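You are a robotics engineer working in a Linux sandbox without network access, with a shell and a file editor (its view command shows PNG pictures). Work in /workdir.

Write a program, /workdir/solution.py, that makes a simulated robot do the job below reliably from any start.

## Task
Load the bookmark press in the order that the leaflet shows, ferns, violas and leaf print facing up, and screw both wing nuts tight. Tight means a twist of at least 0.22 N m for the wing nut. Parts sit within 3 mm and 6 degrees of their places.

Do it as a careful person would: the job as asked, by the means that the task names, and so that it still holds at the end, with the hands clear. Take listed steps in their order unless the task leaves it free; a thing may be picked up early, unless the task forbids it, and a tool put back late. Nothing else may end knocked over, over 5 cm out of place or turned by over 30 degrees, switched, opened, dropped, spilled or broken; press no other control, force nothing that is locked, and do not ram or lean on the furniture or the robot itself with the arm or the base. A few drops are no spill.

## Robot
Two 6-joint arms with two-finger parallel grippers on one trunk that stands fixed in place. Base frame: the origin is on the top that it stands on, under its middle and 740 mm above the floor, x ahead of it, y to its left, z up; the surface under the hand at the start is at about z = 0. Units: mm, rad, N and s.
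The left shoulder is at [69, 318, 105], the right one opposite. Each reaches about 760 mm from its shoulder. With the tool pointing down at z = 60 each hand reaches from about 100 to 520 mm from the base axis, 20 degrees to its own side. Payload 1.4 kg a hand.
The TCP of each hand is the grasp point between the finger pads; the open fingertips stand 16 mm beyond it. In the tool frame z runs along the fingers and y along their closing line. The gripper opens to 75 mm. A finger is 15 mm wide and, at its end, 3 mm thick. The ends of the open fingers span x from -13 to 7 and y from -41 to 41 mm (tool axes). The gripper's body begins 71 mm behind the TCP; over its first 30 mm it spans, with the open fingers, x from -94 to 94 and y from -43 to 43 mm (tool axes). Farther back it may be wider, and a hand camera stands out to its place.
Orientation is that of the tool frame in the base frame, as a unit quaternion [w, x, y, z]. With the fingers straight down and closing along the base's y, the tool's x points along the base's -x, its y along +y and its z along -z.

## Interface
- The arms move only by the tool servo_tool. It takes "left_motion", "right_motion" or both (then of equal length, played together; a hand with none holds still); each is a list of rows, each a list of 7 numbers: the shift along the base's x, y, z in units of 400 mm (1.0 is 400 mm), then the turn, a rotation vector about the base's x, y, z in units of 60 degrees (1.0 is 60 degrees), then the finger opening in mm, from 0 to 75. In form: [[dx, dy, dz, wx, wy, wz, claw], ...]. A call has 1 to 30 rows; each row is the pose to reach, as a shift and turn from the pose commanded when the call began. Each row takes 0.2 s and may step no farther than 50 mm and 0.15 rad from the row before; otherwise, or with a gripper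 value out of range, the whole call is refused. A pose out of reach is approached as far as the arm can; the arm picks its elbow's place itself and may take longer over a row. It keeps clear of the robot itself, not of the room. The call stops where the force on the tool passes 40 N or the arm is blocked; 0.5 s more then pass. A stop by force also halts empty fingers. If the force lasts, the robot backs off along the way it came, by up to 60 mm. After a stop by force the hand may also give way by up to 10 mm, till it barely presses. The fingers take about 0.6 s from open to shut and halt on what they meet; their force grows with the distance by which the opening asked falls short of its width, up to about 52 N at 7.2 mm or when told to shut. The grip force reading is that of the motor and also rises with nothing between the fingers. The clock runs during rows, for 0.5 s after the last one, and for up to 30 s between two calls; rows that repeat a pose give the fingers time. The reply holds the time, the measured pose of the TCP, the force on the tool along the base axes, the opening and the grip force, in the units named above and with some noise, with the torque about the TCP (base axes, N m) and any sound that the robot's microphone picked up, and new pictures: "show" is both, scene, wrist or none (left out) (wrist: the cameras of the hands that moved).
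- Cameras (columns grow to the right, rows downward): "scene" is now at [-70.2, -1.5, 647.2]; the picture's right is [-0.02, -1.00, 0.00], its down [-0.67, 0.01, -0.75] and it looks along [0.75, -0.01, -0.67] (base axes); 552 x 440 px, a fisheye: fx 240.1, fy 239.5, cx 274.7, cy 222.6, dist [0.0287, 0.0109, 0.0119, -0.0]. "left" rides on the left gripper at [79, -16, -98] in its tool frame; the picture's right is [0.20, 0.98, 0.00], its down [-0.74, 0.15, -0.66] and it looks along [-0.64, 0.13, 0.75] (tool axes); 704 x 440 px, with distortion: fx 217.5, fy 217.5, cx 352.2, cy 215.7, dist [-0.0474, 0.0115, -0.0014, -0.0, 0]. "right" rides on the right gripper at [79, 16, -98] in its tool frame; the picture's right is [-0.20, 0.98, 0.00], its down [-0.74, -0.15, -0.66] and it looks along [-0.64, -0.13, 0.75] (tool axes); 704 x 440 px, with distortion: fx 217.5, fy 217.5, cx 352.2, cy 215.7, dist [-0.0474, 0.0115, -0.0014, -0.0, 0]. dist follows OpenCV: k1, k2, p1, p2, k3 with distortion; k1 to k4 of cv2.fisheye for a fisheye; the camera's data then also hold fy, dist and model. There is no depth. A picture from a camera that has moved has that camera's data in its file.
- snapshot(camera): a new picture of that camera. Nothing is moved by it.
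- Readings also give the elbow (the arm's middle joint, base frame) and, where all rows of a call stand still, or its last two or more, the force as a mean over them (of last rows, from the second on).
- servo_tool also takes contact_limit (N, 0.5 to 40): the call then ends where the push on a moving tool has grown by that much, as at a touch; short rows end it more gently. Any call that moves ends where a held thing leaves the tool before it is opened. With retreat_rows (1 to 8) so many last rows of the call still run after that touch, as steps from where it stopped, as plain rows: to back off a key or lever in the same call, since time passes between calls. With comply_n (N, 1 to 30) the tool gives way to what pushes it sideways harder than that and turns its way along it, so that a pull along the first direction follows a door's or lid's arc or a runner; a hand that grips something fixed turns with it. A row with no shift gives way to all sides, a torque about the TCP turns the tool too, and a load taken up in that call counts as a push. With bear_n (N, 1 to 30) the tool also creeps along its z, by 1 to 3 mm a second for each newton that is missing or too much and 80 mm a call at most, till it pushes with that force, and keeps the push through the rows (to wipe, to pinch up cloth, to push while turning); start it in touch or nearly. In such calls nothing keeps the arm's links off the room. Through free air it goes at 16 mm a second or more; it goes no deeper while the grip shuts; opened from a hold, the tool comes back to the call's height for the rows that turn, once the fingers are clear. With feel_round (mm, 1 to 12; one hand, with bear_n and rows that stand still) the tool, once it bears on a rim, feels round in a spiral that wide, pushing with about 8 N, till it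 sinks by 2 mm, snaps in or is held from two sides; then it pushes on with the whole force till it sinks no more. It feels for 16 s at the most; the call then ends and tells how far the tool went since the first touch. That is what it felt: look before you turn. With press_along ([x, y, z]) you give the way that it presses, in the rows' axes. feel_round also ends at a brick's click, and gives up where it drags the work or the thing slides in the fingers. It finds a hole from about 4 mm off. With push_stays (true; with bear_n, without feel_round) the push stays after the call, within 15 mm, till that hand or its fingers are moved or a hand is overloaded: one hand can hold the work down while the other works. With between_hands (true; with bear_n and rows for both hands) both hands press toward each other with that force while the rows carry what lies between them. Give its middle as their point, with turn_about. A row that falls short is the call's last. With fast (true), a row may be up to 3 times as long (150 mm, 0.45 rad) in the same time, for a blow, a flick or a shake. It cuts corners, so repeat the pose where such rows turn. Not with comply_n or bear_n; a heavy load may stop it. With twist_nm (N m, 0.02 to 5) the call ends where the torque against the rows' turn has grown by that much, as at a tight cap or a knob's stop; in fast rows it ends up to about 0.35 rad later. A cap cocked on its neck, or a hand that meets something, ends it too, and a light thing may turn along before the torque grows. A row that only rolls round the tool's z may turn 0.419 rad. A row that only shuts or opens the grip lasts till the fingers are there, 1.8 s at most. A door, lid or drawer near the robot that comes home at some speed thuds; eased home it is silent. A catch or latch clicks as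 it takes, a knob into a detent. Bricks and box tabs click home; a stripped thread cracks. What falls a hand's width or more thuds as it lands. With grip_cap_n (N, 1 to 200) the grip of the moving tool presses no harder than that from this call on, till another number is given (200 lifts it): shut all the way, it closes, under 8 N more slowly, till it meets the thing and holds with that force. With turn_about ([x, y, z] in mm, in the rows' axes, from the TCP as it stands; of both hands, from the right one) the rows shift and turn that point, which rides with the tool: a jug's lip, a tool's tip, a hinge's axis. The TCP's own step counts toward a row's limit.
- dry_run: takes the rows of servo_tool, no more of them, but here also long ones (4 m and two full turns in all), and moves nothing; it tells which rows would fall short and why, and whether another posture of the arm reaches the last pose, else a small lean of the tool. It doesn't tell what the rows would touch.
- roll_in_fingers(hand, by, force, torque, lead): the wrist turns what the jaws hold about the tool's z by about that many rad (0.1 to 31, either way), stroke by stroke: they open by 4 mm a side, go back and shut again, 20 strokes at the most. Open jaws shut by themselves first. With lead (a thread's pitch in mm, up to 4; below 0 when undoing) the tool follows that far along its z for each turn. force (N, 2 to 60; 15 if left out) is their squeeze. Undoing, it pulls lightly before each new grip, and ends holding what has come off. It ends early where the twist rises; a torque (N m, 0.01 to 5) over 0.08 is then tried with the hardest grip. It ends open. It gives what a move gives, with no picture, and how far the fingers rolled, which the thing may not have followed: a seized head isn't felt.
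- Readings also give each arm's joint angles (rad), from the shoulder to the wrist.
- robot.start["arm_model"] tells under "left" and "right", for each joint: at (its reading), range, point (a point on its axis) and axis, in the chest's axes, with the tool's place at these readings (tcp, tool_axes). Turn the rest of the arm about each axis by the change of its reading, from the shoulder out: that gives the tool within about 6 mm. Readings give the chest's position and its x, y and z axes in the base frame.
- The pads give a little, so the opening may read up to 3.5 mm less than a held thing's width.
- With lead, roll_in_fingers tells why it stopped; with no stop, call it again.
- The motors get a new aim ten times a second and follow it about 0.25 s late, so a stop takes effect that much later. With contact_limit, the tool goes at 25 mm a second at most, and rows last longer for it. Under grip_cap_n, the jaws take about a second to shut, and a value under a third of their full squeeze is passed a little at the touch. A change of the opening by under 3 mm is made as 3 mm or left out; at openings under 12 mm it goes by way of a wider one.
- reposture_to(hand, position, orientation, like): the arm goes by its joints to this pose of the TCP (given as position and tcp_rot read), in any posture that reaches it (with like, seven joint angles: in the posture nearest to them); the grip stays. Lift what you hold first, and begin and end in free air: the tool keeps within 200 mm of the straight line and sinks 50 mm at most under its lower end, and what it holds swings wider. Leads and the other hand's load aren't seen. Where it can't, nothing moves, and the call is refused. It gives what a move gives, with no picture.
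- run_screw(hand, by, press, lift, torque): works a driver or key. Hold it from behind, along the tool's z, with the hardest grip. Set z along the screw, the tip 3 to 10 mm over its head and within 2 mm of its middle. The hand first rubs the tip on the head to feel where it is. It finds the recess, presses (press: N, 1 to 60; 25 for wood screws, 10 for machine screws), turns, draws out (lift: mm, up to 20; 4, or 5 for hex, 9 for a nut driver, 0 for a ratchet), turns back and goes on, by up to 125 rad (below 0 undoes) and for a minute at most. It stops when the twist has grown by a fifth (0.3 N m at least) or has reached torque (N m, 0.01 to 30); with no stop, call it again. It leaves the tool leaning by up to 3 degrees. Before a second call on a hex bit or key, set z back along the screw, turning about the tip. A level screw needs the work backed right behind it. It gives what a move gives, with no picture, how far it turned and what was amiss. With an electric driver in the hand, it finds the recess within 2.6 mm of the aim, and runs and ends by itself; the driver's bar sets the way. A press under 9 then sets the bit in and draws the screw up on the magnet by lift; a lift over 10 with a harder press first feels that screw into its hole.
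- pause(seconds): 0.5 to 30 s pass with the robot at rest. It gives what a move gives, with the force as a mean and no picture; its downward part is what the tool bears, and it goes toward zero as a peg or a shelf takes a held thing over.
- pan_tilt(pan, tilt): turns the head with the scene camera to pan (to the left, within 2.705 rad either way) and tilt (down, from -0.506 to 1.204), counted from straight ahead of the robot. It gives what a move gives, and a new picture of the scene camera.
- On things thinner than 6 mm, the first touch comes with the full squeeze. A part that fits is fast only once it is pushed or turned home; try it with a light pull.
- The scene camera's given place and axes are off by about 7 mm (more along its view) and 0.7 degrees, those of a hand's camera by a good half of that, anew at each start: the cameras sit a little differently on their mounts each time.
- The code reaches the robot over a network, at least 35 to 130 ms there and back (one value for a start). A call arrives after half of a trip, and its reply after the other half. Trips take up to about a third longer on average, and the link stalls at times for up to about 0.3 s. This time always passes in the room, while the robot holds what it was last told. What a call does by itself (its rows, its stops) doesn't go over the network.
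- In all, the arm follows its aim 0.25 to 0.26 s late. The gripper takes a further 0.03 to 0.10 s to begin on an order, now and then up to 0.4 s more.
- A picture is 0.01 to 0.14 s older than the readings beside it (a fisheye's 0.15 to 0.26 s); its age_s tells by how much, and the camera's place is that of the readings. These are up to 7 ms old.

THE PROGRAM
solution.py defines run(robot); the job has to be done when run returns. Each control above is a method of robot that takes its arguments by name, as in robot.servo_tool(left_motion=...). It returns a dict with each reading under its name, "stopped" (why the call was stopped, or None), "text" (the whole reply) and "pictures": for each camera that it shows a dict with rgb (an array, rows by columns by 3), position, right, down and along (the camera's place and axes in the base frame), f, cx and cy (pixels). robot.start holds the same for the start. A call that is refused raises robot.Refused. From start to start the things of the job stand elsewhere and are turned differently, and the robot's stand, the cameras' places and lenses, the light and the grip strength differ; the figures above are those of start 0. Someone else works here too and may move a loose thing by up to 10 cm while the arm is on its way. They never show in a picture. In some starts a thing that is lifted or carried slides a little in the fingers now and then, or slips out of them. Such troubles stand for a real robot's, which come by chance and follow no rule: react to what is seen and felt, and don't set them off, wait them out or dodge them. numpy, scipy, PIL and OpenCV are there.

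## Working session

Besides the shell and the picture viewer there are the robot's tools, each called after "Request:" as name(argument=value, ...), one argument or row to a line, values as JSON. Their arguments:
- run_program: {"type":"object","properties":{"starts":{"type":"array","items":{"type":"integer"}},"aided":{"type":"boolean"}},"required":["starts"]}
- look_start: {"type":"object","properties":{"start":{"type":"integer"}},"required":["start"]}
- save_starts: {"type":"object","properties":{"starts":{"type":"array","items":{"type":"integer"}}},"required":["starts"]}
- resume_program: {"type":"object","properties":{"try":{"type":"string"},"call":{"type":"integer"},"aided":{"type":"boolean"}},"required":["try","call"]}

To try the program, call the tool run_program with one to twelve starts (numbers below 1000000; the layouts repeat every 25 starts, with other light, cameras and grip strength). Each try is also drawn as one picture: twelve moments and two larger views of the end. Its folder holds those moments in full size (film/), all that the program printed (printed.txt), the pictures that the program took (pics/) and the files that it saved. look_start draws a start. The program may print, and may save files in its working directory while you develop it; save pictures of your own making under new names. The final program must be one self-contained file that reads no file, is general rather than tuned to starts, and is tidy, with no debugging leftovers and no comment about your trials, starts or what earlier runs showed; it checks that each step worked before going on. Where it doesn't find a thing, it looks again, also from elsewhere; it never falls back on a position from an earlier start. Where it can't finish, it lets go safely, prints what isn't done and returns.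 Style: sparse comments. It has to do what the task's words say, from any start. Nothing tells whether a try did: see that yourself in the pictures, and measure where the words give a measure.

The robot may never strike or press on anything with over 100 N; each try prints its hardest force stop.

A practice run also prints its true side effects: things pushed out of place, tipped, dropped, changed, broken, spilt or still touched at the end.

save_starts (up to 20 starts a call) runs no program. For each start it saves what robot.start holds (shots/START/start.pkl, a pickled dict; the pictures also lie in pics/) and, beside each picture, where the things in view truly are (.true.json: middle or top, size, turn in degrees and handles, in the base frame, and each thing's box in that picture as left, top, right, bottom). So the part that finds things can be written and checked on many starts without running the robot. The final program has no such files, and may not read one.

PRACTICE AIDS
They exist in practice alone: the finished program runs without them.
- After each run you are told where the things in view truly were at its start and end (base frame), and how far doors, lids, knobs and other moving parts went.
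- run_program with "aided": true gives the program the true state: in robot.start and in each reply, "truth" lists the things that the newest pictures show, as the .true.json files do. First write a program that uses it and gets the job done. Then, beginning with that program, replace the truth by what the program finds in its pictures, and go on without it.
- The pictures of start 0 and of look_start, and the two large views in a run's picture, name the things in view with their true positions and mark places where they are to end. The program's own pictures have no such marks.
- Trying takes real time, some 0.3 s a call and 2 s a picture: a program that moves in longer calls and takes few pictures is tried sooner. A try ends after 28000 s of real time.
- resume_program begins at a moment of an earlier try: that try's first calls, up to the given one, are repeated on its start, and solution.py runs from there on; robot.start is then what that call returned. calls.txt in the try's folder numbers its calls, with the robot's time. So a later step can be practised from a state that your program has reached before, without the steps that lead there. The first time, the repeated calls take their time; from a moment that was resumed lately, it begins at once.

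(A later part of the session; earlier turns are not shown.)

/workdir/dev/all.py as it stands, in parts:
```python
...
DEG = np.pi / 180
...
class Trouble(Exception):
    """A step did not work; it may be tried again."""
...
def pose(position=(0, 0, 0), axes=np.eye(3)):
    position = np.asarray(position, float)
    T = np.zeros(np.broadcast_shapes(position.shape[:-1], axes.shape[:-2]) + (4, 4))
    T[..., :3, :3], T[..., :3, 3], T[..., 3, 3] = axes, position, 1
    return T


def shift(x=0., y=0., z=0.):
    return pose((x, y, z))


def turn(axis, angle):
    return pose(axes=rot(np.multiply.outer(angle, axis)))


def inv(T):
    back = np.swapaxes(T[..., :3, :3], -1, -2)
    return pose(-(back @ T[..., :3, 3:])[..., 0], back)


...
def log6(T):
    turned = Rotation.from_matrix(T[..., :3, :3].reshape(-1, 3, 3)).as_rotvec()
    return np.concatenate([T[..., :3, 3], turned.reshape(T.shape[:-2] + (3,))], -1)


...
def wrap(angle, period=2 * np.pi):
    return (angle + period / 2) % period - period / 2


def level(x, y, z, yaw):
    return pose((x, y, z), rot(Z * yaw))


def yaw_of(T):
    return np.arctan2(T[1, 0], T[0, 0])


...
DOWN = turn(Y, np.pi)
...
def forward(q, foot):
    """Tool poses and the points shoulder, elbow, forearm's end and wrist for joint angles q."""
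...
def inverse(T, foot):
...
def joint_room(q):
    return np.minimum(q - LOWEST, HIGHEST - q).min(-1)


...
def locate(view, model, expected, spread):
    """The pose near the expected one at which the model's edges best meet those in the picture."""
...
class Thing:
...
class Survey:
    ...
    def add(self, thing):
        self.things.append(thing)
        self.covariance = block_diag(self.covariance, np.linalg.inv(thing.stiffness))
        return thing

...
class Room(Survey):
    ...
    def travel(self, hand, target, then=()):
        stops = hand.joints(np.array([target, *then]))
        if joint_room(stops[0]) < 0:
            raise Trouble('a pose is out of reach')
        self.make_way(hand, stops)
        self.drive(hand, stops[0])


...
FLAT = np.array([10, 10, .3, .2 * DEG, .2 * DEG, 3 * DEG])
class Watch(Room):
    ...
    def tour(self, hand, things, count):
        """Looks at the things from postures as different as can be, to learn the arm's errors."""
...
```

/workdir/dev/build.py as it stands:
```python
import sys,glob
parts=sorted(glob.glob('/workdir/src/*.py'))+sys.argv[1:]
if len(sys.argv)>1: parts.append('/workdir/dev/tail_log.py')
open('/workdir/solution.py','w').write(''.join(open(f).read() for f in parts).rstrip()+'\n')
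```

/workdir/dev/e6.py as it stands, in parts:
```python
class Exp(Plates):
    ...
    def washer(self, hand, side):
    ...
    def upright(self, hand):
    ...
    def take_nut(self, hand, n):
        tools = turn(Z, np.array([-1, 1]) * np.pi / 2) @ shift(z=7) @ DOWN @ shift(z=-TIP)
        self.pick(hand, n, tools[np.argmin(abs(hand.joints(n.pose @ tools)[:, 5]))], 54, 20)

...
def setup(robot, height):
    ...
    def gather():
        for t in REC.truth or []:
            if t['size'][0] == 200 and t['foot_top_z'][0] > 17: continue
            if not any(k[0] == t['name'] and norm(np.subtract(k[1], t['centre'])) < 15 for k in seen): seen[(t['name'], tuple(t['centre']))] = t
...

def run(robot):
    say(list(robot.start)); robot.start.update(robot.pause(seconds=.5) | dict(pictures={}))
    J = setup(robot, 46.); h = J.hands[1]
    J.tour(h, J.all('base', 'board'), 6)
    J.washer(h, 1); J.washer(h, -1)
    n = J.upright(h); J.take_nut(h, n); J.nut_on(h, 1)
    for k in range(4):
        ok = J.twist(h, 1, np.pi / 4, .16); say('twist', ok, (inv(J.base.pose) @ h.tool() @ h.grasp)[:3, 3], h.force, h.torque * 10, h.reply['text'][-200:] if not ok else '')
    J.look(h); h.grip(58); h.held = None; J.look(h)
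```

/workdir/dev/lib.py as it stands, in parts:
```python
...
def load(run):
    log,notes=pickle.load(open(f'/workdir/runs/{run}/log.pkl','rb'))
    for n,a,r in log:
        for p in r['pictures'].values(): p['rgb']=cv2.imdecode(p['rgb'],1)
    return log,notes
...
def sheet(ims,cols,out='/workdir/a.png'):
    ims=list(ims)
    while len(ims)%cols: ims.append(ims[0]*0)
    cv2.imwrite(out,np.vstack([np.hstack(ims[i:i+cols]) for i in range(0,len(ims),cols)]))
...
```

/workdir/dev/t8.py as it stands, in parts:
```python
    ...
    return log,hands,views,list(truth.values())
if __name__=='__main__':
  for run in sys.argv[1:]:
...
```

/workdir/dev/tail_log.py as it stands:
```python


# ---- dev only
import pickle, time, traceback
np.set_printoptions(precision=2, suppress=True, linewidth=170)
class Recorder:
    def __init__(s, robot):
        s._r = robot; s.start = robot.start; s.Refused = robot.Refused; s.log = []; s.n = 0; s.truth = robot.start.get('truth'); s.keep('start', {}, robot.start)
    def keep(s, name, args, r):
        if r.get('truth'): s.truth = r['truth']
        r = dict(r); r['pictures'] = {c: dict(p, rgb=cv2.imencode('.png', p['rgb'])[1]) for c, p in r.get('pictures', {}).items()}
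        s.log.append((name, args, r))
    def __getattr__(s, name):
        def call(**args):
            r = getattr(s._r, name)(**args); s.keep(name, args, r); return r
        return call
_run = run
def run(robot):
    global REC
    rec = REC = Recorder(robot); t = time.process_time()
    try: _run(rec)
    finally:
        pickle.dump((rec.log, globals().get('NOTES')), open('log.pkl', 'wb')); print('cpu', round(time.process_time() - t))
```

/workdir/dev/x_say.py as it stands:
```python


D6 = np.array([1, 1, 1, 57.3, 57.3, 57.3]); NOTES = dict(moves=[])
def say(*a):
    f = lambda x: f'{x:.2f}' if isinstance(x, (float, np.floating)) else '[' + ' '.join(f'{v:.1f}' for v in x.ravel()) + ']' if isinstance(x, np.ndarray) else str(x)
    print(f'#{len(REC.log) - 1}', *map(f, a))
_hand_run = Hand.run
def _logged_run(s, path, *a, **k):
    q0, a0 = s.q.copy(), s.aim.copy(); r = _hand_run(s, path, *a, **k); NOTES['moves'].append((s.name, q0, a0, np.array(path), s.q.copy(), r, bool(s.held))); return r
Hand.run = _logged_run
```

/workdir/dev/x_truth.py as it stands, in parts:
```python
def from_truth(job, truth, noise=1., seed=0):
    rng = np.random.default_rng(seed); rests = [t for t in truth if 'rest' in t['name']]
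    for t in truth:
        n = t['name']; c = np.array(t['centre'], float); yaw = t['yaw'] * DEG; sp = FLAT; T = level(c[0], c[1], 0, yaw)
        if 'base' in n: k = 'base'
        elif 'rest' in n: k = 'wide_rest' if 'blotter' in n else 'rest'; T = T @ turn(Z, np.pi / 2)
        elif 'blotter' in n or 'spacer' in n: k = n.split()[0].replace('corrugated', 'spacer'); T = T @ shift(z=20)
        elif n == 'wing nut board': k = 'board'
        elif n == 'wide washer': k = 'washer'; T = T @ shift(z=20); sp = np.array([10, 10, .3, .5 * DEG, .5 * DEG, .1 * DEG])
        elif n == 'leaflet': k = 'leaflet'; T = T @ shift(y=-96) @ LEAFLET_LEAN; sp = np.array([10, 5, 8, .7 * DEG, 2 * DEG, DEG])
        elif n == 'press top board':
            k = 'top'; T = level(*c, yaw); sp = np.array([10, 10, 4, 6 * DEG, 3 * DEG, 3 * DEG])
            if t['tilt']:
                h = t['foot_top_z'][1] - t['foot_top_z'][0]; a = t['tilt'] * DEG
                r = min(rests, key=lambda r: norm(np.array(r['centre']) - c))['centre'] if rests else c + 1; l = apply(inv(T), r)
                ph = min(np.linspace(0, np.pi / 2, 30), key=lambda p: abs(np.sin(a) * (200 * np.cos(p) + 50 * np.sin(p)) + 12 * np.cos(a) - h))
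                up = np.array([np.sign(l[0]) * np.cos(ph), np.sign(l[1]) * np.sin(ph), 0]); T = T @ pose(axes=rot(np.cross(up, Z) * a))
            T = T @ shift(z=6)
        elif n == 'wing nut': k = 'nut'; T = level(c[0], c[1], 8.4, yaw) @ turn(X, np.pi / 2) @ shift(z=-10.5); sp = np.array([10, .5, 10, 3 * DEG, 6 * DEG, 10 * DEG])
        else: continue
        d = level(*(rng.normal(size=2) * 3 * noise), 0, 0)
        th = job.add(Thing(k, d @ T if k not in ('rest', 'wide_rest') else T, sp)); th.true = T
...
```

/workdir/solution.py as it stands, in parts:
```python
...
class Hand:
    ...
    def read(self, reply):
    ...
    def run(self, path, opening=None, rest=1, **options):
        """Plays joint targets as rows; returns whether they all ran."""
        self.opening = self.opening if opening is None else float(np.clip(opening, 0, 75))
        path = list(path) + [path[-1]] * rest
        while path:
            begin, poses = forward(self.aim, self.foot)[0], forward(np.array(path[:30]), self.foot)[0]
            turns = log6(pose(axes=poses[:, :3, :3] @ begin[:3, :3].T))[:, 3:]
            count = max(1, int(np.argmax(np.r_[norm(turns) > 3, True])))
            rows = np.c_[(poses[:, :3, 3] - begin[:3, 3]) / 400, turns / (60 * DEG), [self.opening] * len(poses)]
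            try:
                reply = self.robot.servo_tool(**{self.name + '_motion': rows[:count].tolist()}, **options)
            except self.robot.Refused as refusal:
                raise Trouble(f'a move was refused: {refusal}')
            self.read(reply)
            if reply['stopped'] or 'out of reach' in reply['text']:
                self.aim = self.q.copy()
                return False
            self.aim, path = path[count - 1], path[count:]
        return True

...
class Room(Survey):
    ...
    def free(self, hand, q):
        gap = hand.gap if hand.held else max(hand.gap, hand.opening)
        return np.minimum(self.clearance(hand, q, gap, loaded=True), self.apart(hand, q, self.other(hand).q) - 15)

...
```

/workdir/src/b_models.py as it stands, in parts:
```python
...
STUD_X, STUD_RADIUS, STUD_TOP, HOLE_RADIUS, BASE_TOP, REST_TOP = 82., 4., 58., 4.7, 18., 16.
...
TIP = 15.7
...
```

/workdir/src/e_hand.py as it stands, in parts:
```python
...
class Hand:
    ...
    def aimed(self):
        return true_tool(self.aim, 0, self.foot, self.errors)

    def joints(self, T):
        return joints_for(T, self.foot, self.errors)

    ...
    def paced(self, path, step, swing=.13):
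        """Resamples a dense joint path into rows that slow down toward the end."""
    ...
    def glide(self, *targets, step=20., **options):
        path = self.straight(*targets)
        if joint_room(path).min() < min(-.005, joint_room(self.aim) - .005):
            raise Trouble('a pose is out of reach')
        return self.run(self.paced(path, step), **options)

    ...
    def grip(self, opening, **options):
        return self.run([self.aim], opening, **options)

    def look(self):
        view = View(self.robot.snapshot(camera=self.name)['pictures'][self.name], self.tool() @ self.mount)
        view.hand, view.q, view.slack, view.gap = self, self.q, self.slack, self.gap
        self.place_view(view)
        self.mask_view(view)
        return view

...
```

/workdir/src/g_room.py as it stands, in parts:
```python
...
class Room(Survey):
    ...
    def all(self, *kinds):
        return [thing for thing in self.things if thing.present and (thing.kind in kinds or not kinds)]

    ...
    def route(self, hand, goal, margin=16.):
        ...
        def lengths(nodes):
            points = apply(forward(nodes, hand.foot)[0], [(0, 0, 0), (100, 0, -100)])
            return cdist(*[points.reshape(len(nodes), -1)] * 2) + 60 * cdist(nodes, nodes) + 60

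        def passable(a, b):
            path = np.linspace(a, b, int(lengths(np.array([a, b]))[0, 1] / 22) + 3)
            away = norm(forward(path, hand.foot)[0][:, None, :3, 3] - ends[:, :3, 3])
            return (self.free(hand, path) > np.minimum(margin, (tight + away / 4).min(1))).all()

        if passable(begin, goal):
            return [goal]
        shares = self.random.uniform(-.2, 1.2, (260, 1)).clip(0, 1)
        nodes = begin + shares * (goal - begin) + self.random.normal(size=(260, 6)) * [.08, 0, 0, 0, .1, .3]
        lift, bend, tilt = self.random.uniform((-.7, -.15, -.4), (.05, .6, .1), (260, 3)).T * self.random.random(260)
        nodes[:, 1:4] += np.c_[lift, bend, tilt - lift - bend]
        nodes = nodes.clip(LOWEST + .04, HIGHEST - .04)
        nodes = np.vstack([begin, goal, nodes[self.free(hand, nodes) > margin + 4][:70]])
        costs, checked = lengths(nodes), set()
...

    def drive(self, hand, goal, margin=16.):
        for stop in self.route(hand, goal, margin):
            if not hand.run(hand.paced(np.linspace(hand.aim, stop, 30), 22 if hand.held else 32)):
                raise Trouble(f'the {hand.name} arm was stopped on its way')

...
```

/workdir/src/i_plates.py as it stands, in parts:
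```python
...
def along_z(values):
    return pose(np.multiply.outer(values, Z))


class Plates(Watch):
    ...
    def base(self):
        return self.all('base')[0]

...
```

```bash
cd /workdir; ls runs/011_start2; cat > dev/replay.py <<'E'
"""replay(run, source): runs the program offline on the logged replies; returns its globals and the frames of the traceback"""
import pickle,cv2,sys,os,traceback,numpy as np,io,contextlib
class End(BaseException): pass
class Replay:
    class Refused(Exception): pass
    def __init__(s,log,until): s.log=log;s.i=0;s.start=log[0][2];s.until=until
    def __getattr__(s,name):
        def call(**a):
            s.i+=1
            if s.i>=min(len(s.log),s.until) or s.log[s.i][0]!=name: raise End(f'{s.i} {name}')
            if name=='servo_tool':
                k=[k for k in a if 'motion' in k][0];b=s.log[s.i][1].get(k)
                if b is None or abs(np.array(a[k][-1])-b[-1])[:6].max()>s.tol: raise End(f'{s.i} differs')
            return s.log[s.i][2]
        return call
    tol=.01
def replay(run,source=None,until=10**9,quiet=True):
    log,notes=pickle.load(open(f'/workdir/runs/{run}/log.pkl','rb'))
    for n,a,r in log:
        for p in r['pictures'].values(): p['rgb']=cv2.imdecode(p['rgb'],1)
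    src=open(source).read() if source else notes['source'];G={'__name__':'sol'};open('/workdir/dev/_sol.py','w').write(src);exec(compile(src,'/workdir/dev/_sol.py','exec'),G)
    rec=G['REC']=G['Recorder'](Replay(log,until));rec.keep=lambda n,a,r:(setattr(rec,'truth',r.get('truth') or rec.truth),rec.log.append((n,a,r)));F={}
    try:
        with contextlib.redirect_stdout(io.StringIO() if quiet else sys.stdout): G['_run'](rec)
    except BaseException as e:
        print('ended:',repr(e));tb=e.__traceback__
        while tb: F[tb.tb_frame.f_code.co_name]=dict(tb.tb_frame.f_locals);tb=tb.tb_next
    G['log']=log
    return G,F
E
sed -i "s|pickle.dump((rec.log, globals().get('NOTES'))|NOTES['source'] = open('solution.py').read(); pickle.dump((rec.log, NOTES)|" dev/tail_log.py
cd dev; python3 - <<'E'
from lib import *
from replay import replay
G,F=replay('011_start2','/workdir/solution.py');f=F['route'];J=f['self'];h=f['hand'];print(f['tight'],f['begin'],f['goal'],len(f['nodes']),h.gap,h.opening)
print(J.free(h,np.linspace(f['begin'],f['goal'],15)))
log=G['log'];sheet([log[i][2]['pictures']['right']['rgb'][::,100:600,::-1] for i in (20,28,36,41,49,58,63,71,81)],3)
E
```

```text
calls.txt
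film
film.png
log.pkl
pics
printed.txt
solution.py
ended: Trouble('the right arm has no clear way')
[ 8.37 16.  ] [-1.25 -0.27  2.66  0.98  0.85  1.27] [-0.15 -0.15  2.22  1.09  1.58 -0.83] 14 55.7 64
[ 10.37  10.89   3.    -1.32  -2.09   5.01  -4.75 -17.96 -27.29 -31.57 -19.03 -18.9  -10.39  11.15  19.43]
```

View /workdir/a.png

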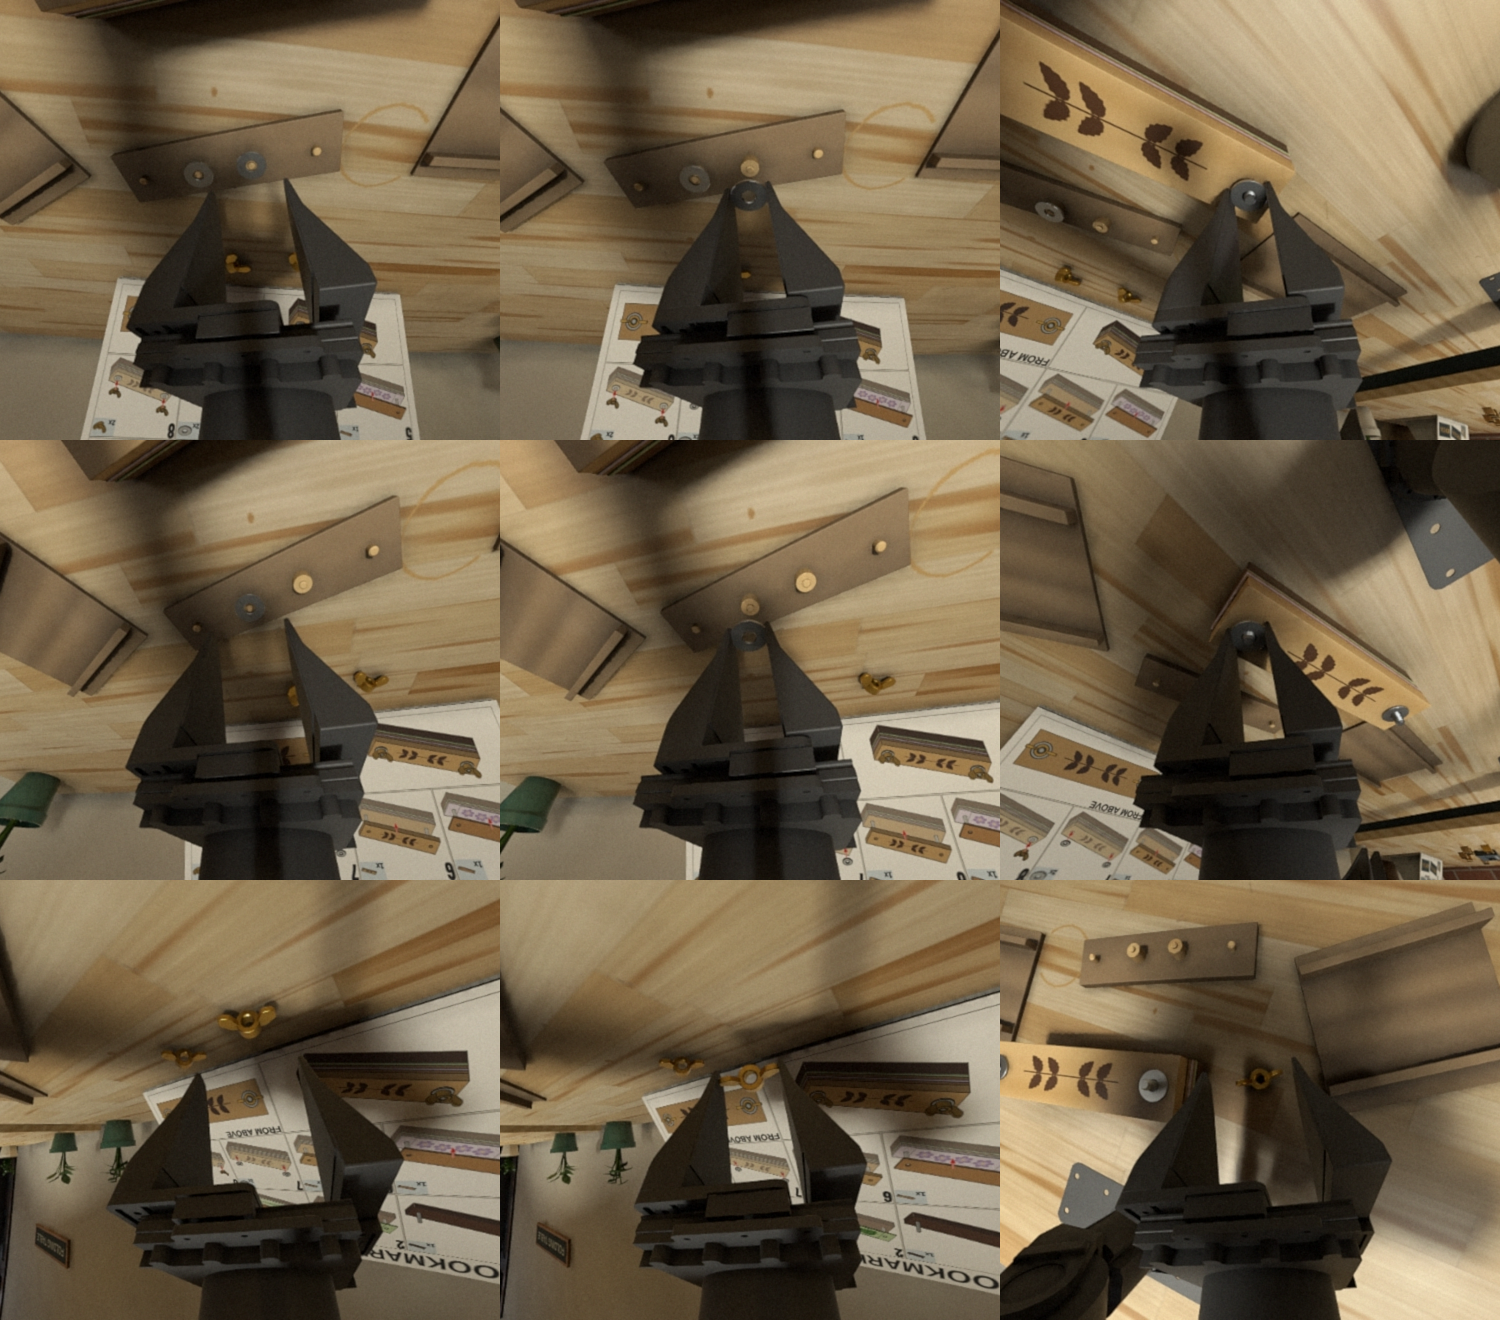

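```bash
cd /workdir; python3 - <<'E'
s=open('src/g_room.py').read()
a=s.index("        if passable(begin, goal):");b=s.index("    def drive(")
s=s[:a]+'''        nodes, checked = np.array([begin, goal]), {}
        for spread in (0, 25, 50, 90):
            if spread:
                stops = self.waypoints(hand, begin, goal, spread)
                nodes = np.vstack([nodes, stops[self.free(hand, stops) > margin + 3][:30]])
            costs = lengths(nodes)
            for _ in range(150):
                for (i, j), good in checked.items():
                    costs[i, j] *= good
                previous, stops = dijkstra(costs, indices=0, return_predecessors=True)[1], [1]
                while previous[stops[0]] >= 0:
                    stops.insert(0, previous[stops[0]])
                if stops[0]:
                    break
                for leg in zip(stops, stops[1:]):
                    if leg not in checked:
                        checked[leg] = passable(*nodes[list(leg)])
                    if not checked[leg]:
                        break
                else:
                    return nodes[stops[1:]]
        raise Trouble(f'the {hand.name} arm has no clear way')

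    def waypoints(self, hand, begin, goal, spread, count=200):
        shares = self.random.uniform(-.25, 1.25, (count, 1)).clip(0, 1)
        q = begin + shares * (goal - begin)
        places = forward(q, hand.foot)[0][:, :3, 3] + self.random.normal(size=(count, 3)) * [spread, spread, 0]
        places[:, 2] += self.random.uniform(0, 60 + spread, count)
        q[:, 3] -= (q[:, 1:4].sum(1) - np.pi + .2) * self.random.random(count) ** 2
        q[:, 3:] += self.random.normal(size=(count, 3)) * [.002, .002, .005] * spread
        q = inverse(pose(places, forward(q, hand.foot)[0][:, :3, :3]), hand.foot)
        return q[joint_room(q) > .03]

'''+s[b:]
open('src/g_room.py','w').write(s)
s=open('dev/e6.py').read()
s=s.replace('''    J.washer(h, 1); J.washer(h, -1)
    n = J.upright(h); J.take_nut(h, n)''','''    n = [n for n in J.all('nut') if n.pose[0, 3] < 300][0]; J.take_nut(h, n)''').replace("h = J.hands[1]\n","h = J.hands[1]; h.glide(shift(30, 0, 50) @ h.aimed(), opening=75)\n").replace("say(list(robot.start)); ","")
s=s.replace("if t['size'][0] == 200 and t['foot_top_z'][0] > 17: continue","if t['size'][0] in (200, 24) and t['foot_top_z'][0] > 17: continue")
open('dev/e6.py','w').write(s)
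s=open('dev/x_truth.py').read()
s=s.replace("        elif n == 'wing nut': k","        elif n == 'wing nut' and t['tilt'] < 20: k = 'nut'; T = T @ shift(z=t['foot_top_z'][0]); sp = FLAT\n        elif n == 'wing nut': k")
open('dev/x_truth.py','w').write(s)
E
python3 dev/build.py dev/x_truth.py dev/x_say.py dev/e6.py; tail -3 runs/011_start2/calls.txt | cut -c1-200
```

```text
208 305.3 s servo_tool
209 306.9 s servo_tool
210 307.0 s snapshot
```

Request:
resume_program(
  try="011_start2",
  call=210,
  aided=true,
)

```text
start 2: the program ran to its end; ended at 379 s after 46 calls; force stops 0; side effects: none; picture: runs/012_start2/film.png
truly, at the start (base frame, mm): bookmark press base middle [189.0, -216.0, 29.0], turned 103.0 degrees; fern blotter middle [245.0, 45.0, 18.0], turned 3.0 degrees; corrugated spacer middle [305.0, -417.0, 18.0], turned 32.0 degrees; viola blotter middle [248.0, -34.0, 18.0], turned 3.0 degrees; corrugated spacer middle [241.0, 125.0, 18.0], turned 3.0 degrees; press top board middle [348.0, -485.0, 22.0], turned 32.0 degrees; wide washer middle [316.0, -207.0, 19.0], turned -74.0 degrees; wide washer middle [328.0, -249.0, 19.0], turned -74.0 degrees; wing nut middle [447.0, -134.0, 9.0], turned -113.0 degrees; wing nut middle [459.0, -214.0, 9.0], turned -142.0 degrees; wing nut board middle [322.0, -228.0, 10.0], turned -74.0 degrees; press board rest middle [326.0, -451.0, 8.0], turned -58.0 degrees; leaflet middle [613.0, -171.0, 133.0], turned -90.0 degrees; yard pothos middle [687.0, 405.0, 87.0], turned -95.0 degrees; blotter rest middle [245.0, 45.0, 8.0], turned -87.0 degrees
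truly, at the end (base frame, mm): bookmark press base middle [189.0, -216.0, 29.0], turned 103.0 degrees; fern blotter middle [189.0, -216.0, 20.0], turned 103.0 degrees; corrugated spacer middle [189.0, -217.0, 24.0], turned 103.0 degrees; viola blotter middle [189.0, -217.0, 28.0], turned 103.0 degrees; corrugated spacer middle [188.0, -217.0, 32.0], turned 103.0 degrees; press top board middle [188.0, -216.0, 40.0], turned 103.0 degrees; wide washer middle [171.0, -137.0, 47.0], turned -37.0 degrees; wing nut middle [171.0, -136.0, 65.0], turned 64.0 degrees; wing nut middle [459.0, -214.0, 9.0], turned -142.0 degrees; wing nut board middle [322.0, -228.0, 10.0], turned -74.0 degrees; blotter rest middle [245.0, 45.0, 8.0], turned -87.0 degrees; yard pothos middle [687.0, 405.0, 87.0], turned -95.0 degrees; press board rest middle [326.0, -451.0, 8.0], turned -58.0 degrees; leaflet middle [613.0, -171.0, 133.0], turned -90.0 degrees
#22 hover nut 0.52 0.88 [-0.4 0.1 0.0 0.0 -0.0 -0.0]
#28 grip 0.66 0.36 38.90 16.30
#30 held 0.56 [-0.5 0.1 -0.5 0.5 -0.5 -0.0] 38.90
#39 insert 0.43 3.39 [83.1 0.4 53.0 1.3 -0.2 140.4] 0.59 [-0.2 -0.6 -1.1 0.6 -0.7 0.4] [-0.2 0.9 2.9]
#40 twist True [83.7 -1.0 52.6] [-1.2 -0.4 3.8] [0.2 -0.3 0.0] 
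#41 twist True [83.3 -2.4 52.7] [-0.3 0.4 1.2] [0.3 0.5 0.2] 
#42 twist True [81.7 -3.4 52.2] [-0.7 -0.1 1.3] [0.2 -0.1 0.4] 
#43 twist True [80.5 -2.9 51.8] [0.4 1.0 2.5] [-0.1 -0.2 0.3] 
cpu 6
```

```bash
cd /workdir; python3 - <<'E'
s=open('dev/e6.py').read()
a=s.index('def run(robot):')
open('dev/x_exp.py','w').write(s[:a])
E
cat > dev/e7.py <<'E'
def run(robot):
    robot.start.update(robot.pause(seconds=.5) | dict(pictures={}))
    J = setup(robot, 46.); h = J.hands[1]; h.glide(shift(0, 0, 40) @ h.aimed(), opening=75)
    n = [n for n in J.all('nut') if n.pose[0, 3] < 300][0]; n.present = False
    J.tour(h, J.all('base', 'board'), 6); side = 1
    z, yaw = 54.5, yaw_of(inv(J.base.pose) @ n.pose)
    def tool(z, yaw): return J.base.pose @ shift(side * STUD_X) @ along_z(z + 7.) @ turn(Z, yaw + np.pi / 2) @ DOWN @ shift(z=-TIP)
    yaw += np.pi * np.argmin([abs(h.joints(tool(z, yaw + k * np.pi))[5] + 1.57) for k in (0, 1)])
    h.opening = 60; J.travel(h, tool(z + 30, yaw)); t = np.linspace(0, 1, 30); h.glide(tool(z, yaw), step=10)
    for k in range(14):
        old = J.base; old.present = False; new = J.add(Thing('base', old.pose, [2, 2, .3, .2 * DEG, .2 * DEG, DEG])); new.model, new.boxes = old.model, old.boxes
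        v = J.look(h); c = J.base.pose @ shift(side * STUD_X)
        f = locate(v, nut_edges, c @ level(0, 0, z, yaw), [1, 1, 1.5, DEG, DEG, 15 * DEG]); l = inv(c) @ f.pose
        say('nut', f.score, l[:3, 3], wrap(yaw_of(l) - yaw) / DEG, 'base', v.fits[new].score, log6(inv(old.pose) @ new.pose) * D6, 'q6', h.q[5])
        z = l[2, 3]; d = wrap(yaw_of(l) - yaw); yaw += d
        h.run([h.joints(tool(z, yaw))]); h.grip(0, grip_cap_n=30)
        ok = h.run(h.paced(h.joints(tool(z - 1 - t * 1.6, yaw - np.pi * t)), 20), twist_nm=.3)
        say('   turn', ok, h.gap, (inv(c) @ h.tool())[:3, 3], h.force, h.torque * 10, h.reply['stopped'] or '')
        if not ok: print(h.reply['text']); break
        h.grip(60); z -= .62
        h.run(h.paced(h.joints(tool(z + 0 * t, yaw - np.pi * t[::-1])), 20))
E
python3 dev/build.py dev/x_truth.py dev/x_say.py dev/x_exp.py dev/e7.py; tail -1 runs/012_start2/calls.txt
```

```text
256 378.7 s snapshot
```

Request:
resume_program(
  try="012_start2",
  call=256,
  aided=true,
)

```text
start 2: the program ran to its end; ended at 631 s after 120 calls; force stops 0; side effects: yd wing is still touched; picture: runs/013_start2/film.png
truly, at the start (base frame, mm): bookmark press base middle [189.0, -216.0, 29.0], turned 103.0 degrees; fern blotter middle [245.0, 45.0, 18.0], turned 3.0 degrees; corrugated spacer middle [305.0, -417.0, 18.0], turned 32.0 degrees; viola blotter middle [248.0, -34.0, 18.0], turned 3.0 degrees; corrugated spacer middle [241.0, 125.0, 18.0], turned 3.0 degrees; press top board middle [348.0, -485.0, 22.0], turned 32.0 degrees; wide washer middle [316.0, -207.0, 19.0], turned -74.0 degrees; wide washer middle [328.0, -249.0, 19.0], turned -74.0 degrees; wing nut middle [447.0, -134.0, 9.0], turned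 -113.0 degrees; wing nut middle [459.0, -214.0, 9.0], turned -142.0 degrees; wing nut board middle [322.0, -228.0, 10.0], turned -74.0 degrees; press board rest middle [326.0, -451.0, 8.0], turned -58.0 degrees; leaflet middle [613.0, -171.0, 133.0], turned -90.0 degrees; yard pothos middle [687.0, 405.0, 87.0], turned -95.0 degrees; blotter rest middle [245.0, 45.0, 8.0], turned -87.0 degrees
truly, at the end (base frame, mm): bookmark press base middle [152.0, -219.0, 29.0], turned 76.0 degrees; fern blotter middle [152.0, -219.0, 20.0], turned 76.0 degrees; corrugated spacer middle [151.0, -220.0, 24.0], turned 76.0 degrees; viola blotter middle [151.0, -220.0, 28.0], turned 76.0 degrees; corrugated spacer middle [151.0, -220.0, 32.0], turned 76.0 degrees; press top board middle [151.0, -219.0, 40.0], turned 76.0 degrees; wide washer middle [172.0, -140.0, 47.0], turned -65.0 degrees; wide washer middle [131.0, -299.0, 47.0], turned -36.0 degrees; wing nut middle [172.0, -140.0, 58.0], turned 59.0 degrees; wing nut board middle [322.0, -228.0, 10.0], turned -74.0 degrees; blotter rest middle [245.0, 45.0, 8.0], turned -87.0 degrees; yard pothos middle [687.0, 405.0, 87.0], turned -95.0 degrees; press board rest middle [326.0, -451.0, 8.0], turned -58.0 degrees; leaflet middle [613.0, -171.0, 133.0], turned -90.0 degrees
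 -0.1] q6 -1.55
#49    turn True 38.60 [0.5 0.6 74.0] [-0.1 0.6 2.8] [-1.7 1.0 0.1] 
#53 nut 0.59 [0.4 -0.1 51.1] 1.14 base 0.51 [0.2 0.0 0.1 -0.1 -0.0 0.1] q6 -1.57
#57    turn True 38.60 [-0.0 0.1 72.8] [0.4 1.3 1.7] [-0.4 0.8 0.8] 
#61 nut 0.60 [0.1 0.1 50.2] 1.15 base 0.54 [0.7 0.6 0.0 -0.0 0.0 -0.1] q6 -1.59
#65    turn True 38.60 [-0.9 -0.1 71.8] [1.0 0.4 1.6] [-1.4 0.7 0.6] 
#69 nut 0.55 [0.2 -0.0 49.6] 1.17 base 0.56 [-0.5 0.6 -0.0 0.0 0.0 -0.2] q6 -1.61
#73    turn True 38.60 [-0.1 -1.2 72.3] [-0.5 0.7 2.0] [-1.7 0.4 0.1] 
#77 nut 0.55 [0.5 -0.0 48.3] 1.63 base 0.61 [0.7 -0.4 0.0 -0.0 0.0 -0.0] q6 -1.62
#81    turn True 38.60 [-0.2 -0.4 70.9] [1.8 1.2 3.4] [-2.5 1.1 0.7] 
#85 nut 0.54 [0.6 0.1 48.1] -0.27 base 0.60 [-0.4 0.5 0.1 -0.0 -0.0 -0.3] q6 -1.65
#89    turn True 38.60 [-0.2 -1.0 70.7] [1.9 1.6 1.5] [-2.0 0.9 0.6] 
#93 nut 0.51 [0.7 -0.2 47.1] 2.15 base 0.61 [-0.3 -0.6 0.0 -0.0 -0.0 -0.3] q6 -1.64
#97    turn True 38.60 [-1.1 -0.4 69.7] [0.2 0.8 1.6] [-0.5 0.7 0.4] 
#101 nut 0.49 [1.0 -0.1 46.8] 0.86 base 0.60 [-0.8 0.3 -0.0 0.0 -0.0 0.1] q6 -1.69
#105    turn True 38.60 [0.2 -0.9 70.0] [1.8 0.8 1.7] [-1.9 0.3 0.5] 
#109 nut 0.46 [0.7 -0.2 46.1] 1.14 base 0.59 [-0.4 -0.3 -0.0 0.0 0.0 -0.7] q6 -1.70
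#113    turn True 38.60 [-3.2 0.3 68.2] [2.0 -0.4 1.5] [0.6 0.1 0.8] 
#117 nut 0.51 [-2.4 2.1 44.8] 2.97 base 0.23 [0.0 0.0 -0.0 0.0 0.0 0.0] q6 -1.71
#120    turn False 38.60 [-2.3 -2.4 67.5] [-0.9 -0.8 2.3] [2.3 -1.4 0.6] stopped in row 4 (right hand): the torque grew by the amount asked; the commanded pose is now the measured one
time: 631.2
left_position: [396.1, 295.9, 103.1]
left_tcp_rot: [-0.015, 0.001, 1.0, -0.002]
left_ft_force: [-0.6, -0.3, 0.2]
left_wrist_torque: [0.01, -0.05, -0.01]
left_finger_gap: 75.0
left_grasp_force: 0.1
left_joint angles: [0.009, 0.45, 0.0, 1.363, 1.356, 1.567, 0.007]
left_elbow: [194.9, 298.9, 343.0]
right_position: [176.9, -137.4, 67.6]
right_tcp_rot: [0.011, 0.964, -0.266, 0.019]
right_ft_force: [-0.9, -0.8, 2.3]
right_wrist_torque: [0.23, -0.14, 0.06]
right_finger_gap: 38.6
right_grasp_force: 27.2
right_joint angles: [1.201, -0.232, 0.0, 2.267, 1.124, 1.611, -1.403]
right_elbow: [45.0, -338.0, 362.0]
right joints allow a turn about the tool's z of: [3.84, -0.524]
chest position: [-0.2, -0.1, 105.1]
chest axes: [[1.0, 0.0, 0.0], [0.0, 1.0, 0.0], [0.0, 0.0, 1.0]]
head pan, tilt: [-0.298, 1.201]
stopped in row 4 (right hand): the torque grew by the amount asked; the commanded pose is now the measured one
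cpu 8
```

```bash
cd /workdir/dev; python3 - <<'E'
from lib import *
log,N=load('013_start2')
for i,(n,a,r) in enumerate(log):
    if n=='snapshot' and i>18: print(i,[(t['name'][:8],t['centre'],t['yaw']) for t in r['truth'] if ('wing nut'==t['name'] and t['centre'][2]>30) or 'base' in t['name']])
    if 'twist_nm' in a: print('   ',r['right_wrist_torque'],r['right_ft_force'],[k for k in r if 'sound' in k or 'hear' in k])
print([t for t in log[117][2]['truth'] if t['name']=='wing nut'])
sheet([cv2.resize(log[i][2]['pictures']['right']['rgb'][100:300,250:450,::-1],None,fx=2.5,fy=2.5,interpolation=cv2.INTER_CUBIC) for i in (21,61,109)],3)
E
```

```text
21 [('bookmark', [189.0, -216.0, 29.0], 103.0), ('wing nut', [171.0, -136.0, 65.0], 64.0)]
    [-0.14, 0.04, 0.05] [1.3, 0.1, 1.3] []
    [0.01, 0.05, 0.05] [0.4, -0.5, -0.1] []
29 [('bookmark', [182.0, -217.0, 29.0], 100.0), ('wing nut', [168.0, -137.0, 64.0], -115.0)]
    [-0.01, 0.1, 0.07] [1.2, 0.8, 2.1] []
    [0.09, 0.0, 0.04] [0.8, 0.1, 1.2] []
37 [('bookmark', [182.0, -217.0, 29.0], 100.0), ('wing nut', [168.0, -137.0, 64.0], 65.0)]
    [0.03, 0.0, 0.09] [-1.3, -1.0, -0.1] []
    [0.03, -0.02, 0.02] [0.1, 0.7, 1.9] []
45 [('bookmark', [182.0, -217.0, 29.0], 100.0), ('wing nut', [168.0, -137.0, 63.0], -113.0)]
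    [-0.04, 0.03, 0.05] [0.3, 0.7, 3.4] []
    [-0.17, 0.1, 0.01] [-0.1, 0.6, 2.8] []
53 [('bookmark', [182.0, -217.0, 29.0], 100.0), ('wing nut', [167.0, -137.0, 62.0], 68.0)]
    [0.03, -0.07, 0.1] [1.3, 1.0, 2.0] []
    [-0.04, 0.08, 0.08] [0.4, 1.3, 1.7] []
61 [('bookmark', [182.0, -218.0, 29.0], 100.0), ('wing nut', [167.0, -137.0, 62.0], -111.0)]
    [-0.26, 0.03, 0.06] [1.6, 1.5, 0.2] []
    [-0.14, 0.07, 0.06] [1.0, 0.4, 1.6] []
69 [('bookmark', [181.0, -218.0, 29.0], 100.0), ('wing nut', [167.0, -137.0, 61.0], 70.0)]
    [0.07, 0.04, 0.07] [1.2, 0.8, 0.4] []
    [-0.17, 0.04, 0.01] [-0.5, 0.7, 2.0] []
77 [('bookmark', [181.0, -217.0, 29.0], 100.0), ('wing nut', [167.0, -136.0, 61.0], -109.0)]
    [0.13, -0.07, 0.05] [1.0, 0.4, 1.5] []
    [-0.25, 0.11, 0.07] [1.8, 1.2, 3.4] []
85 [('bookmark', [181.0, -217.0, 29.0], 99.0), ('wing nut', [167.0, -136.0, 60.0], 71.0)]
    [-0.31, 0.07, 0.07] [1.2, 3.8, 2.0] []
    [-0.2, 0.09, 0.06] [1.9, 1.6, 1.5] []
93 [('bookmark', [181.0, -217.0, 29.0], 99.0), ('wing nut', [168.0, -136.0, 59.0], -108.0)]
    [-0.04, 0.06, 0.06] [1.1, 1.1, 1.6] []
    [-0.05, 0.07, 0.04] [0.2, 0.8, 1.6] []
101 [('bookmark', [181.0, -218.0, 29.0], 99.0), ('wing nut', [168.0, -137.0, 59.0], 73.0)]
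    [-0.27, 0.09, 0.09] [3.3, 3.1, 4.0] []
    [-0.19, 0.03, 0.05] [1.8, 0.8, 1.7] []
109 [('bookmark', [181.0, -218.0, 29.0], 99.0), ('wing nut', [169.0, -137.0, 58.0], -106.0)]
    [0.29, -0.02, 0.12] [0.4, -1.1, 0.5] []
    [0.06, 0.01, 0.08] [2.0, -0.4, 1.5] []
117 [('bookmark', [148.0, -220.0, 29.0], 76.0), ('wing nut', [168.0, -141.0, 58.0], 77.0)]
    [0.23, -0.14, 0.06] [-0.9, -0.8, 2.3] []
[{'name': 'wing nut', 'centre': [168.0, -141.0, 58.0], 'size': [40.0, 17.0, 21.0], 'yaw': 77.0, 'tilt': 0, 'foot_top_z': [48.0, 68.0]}]
```

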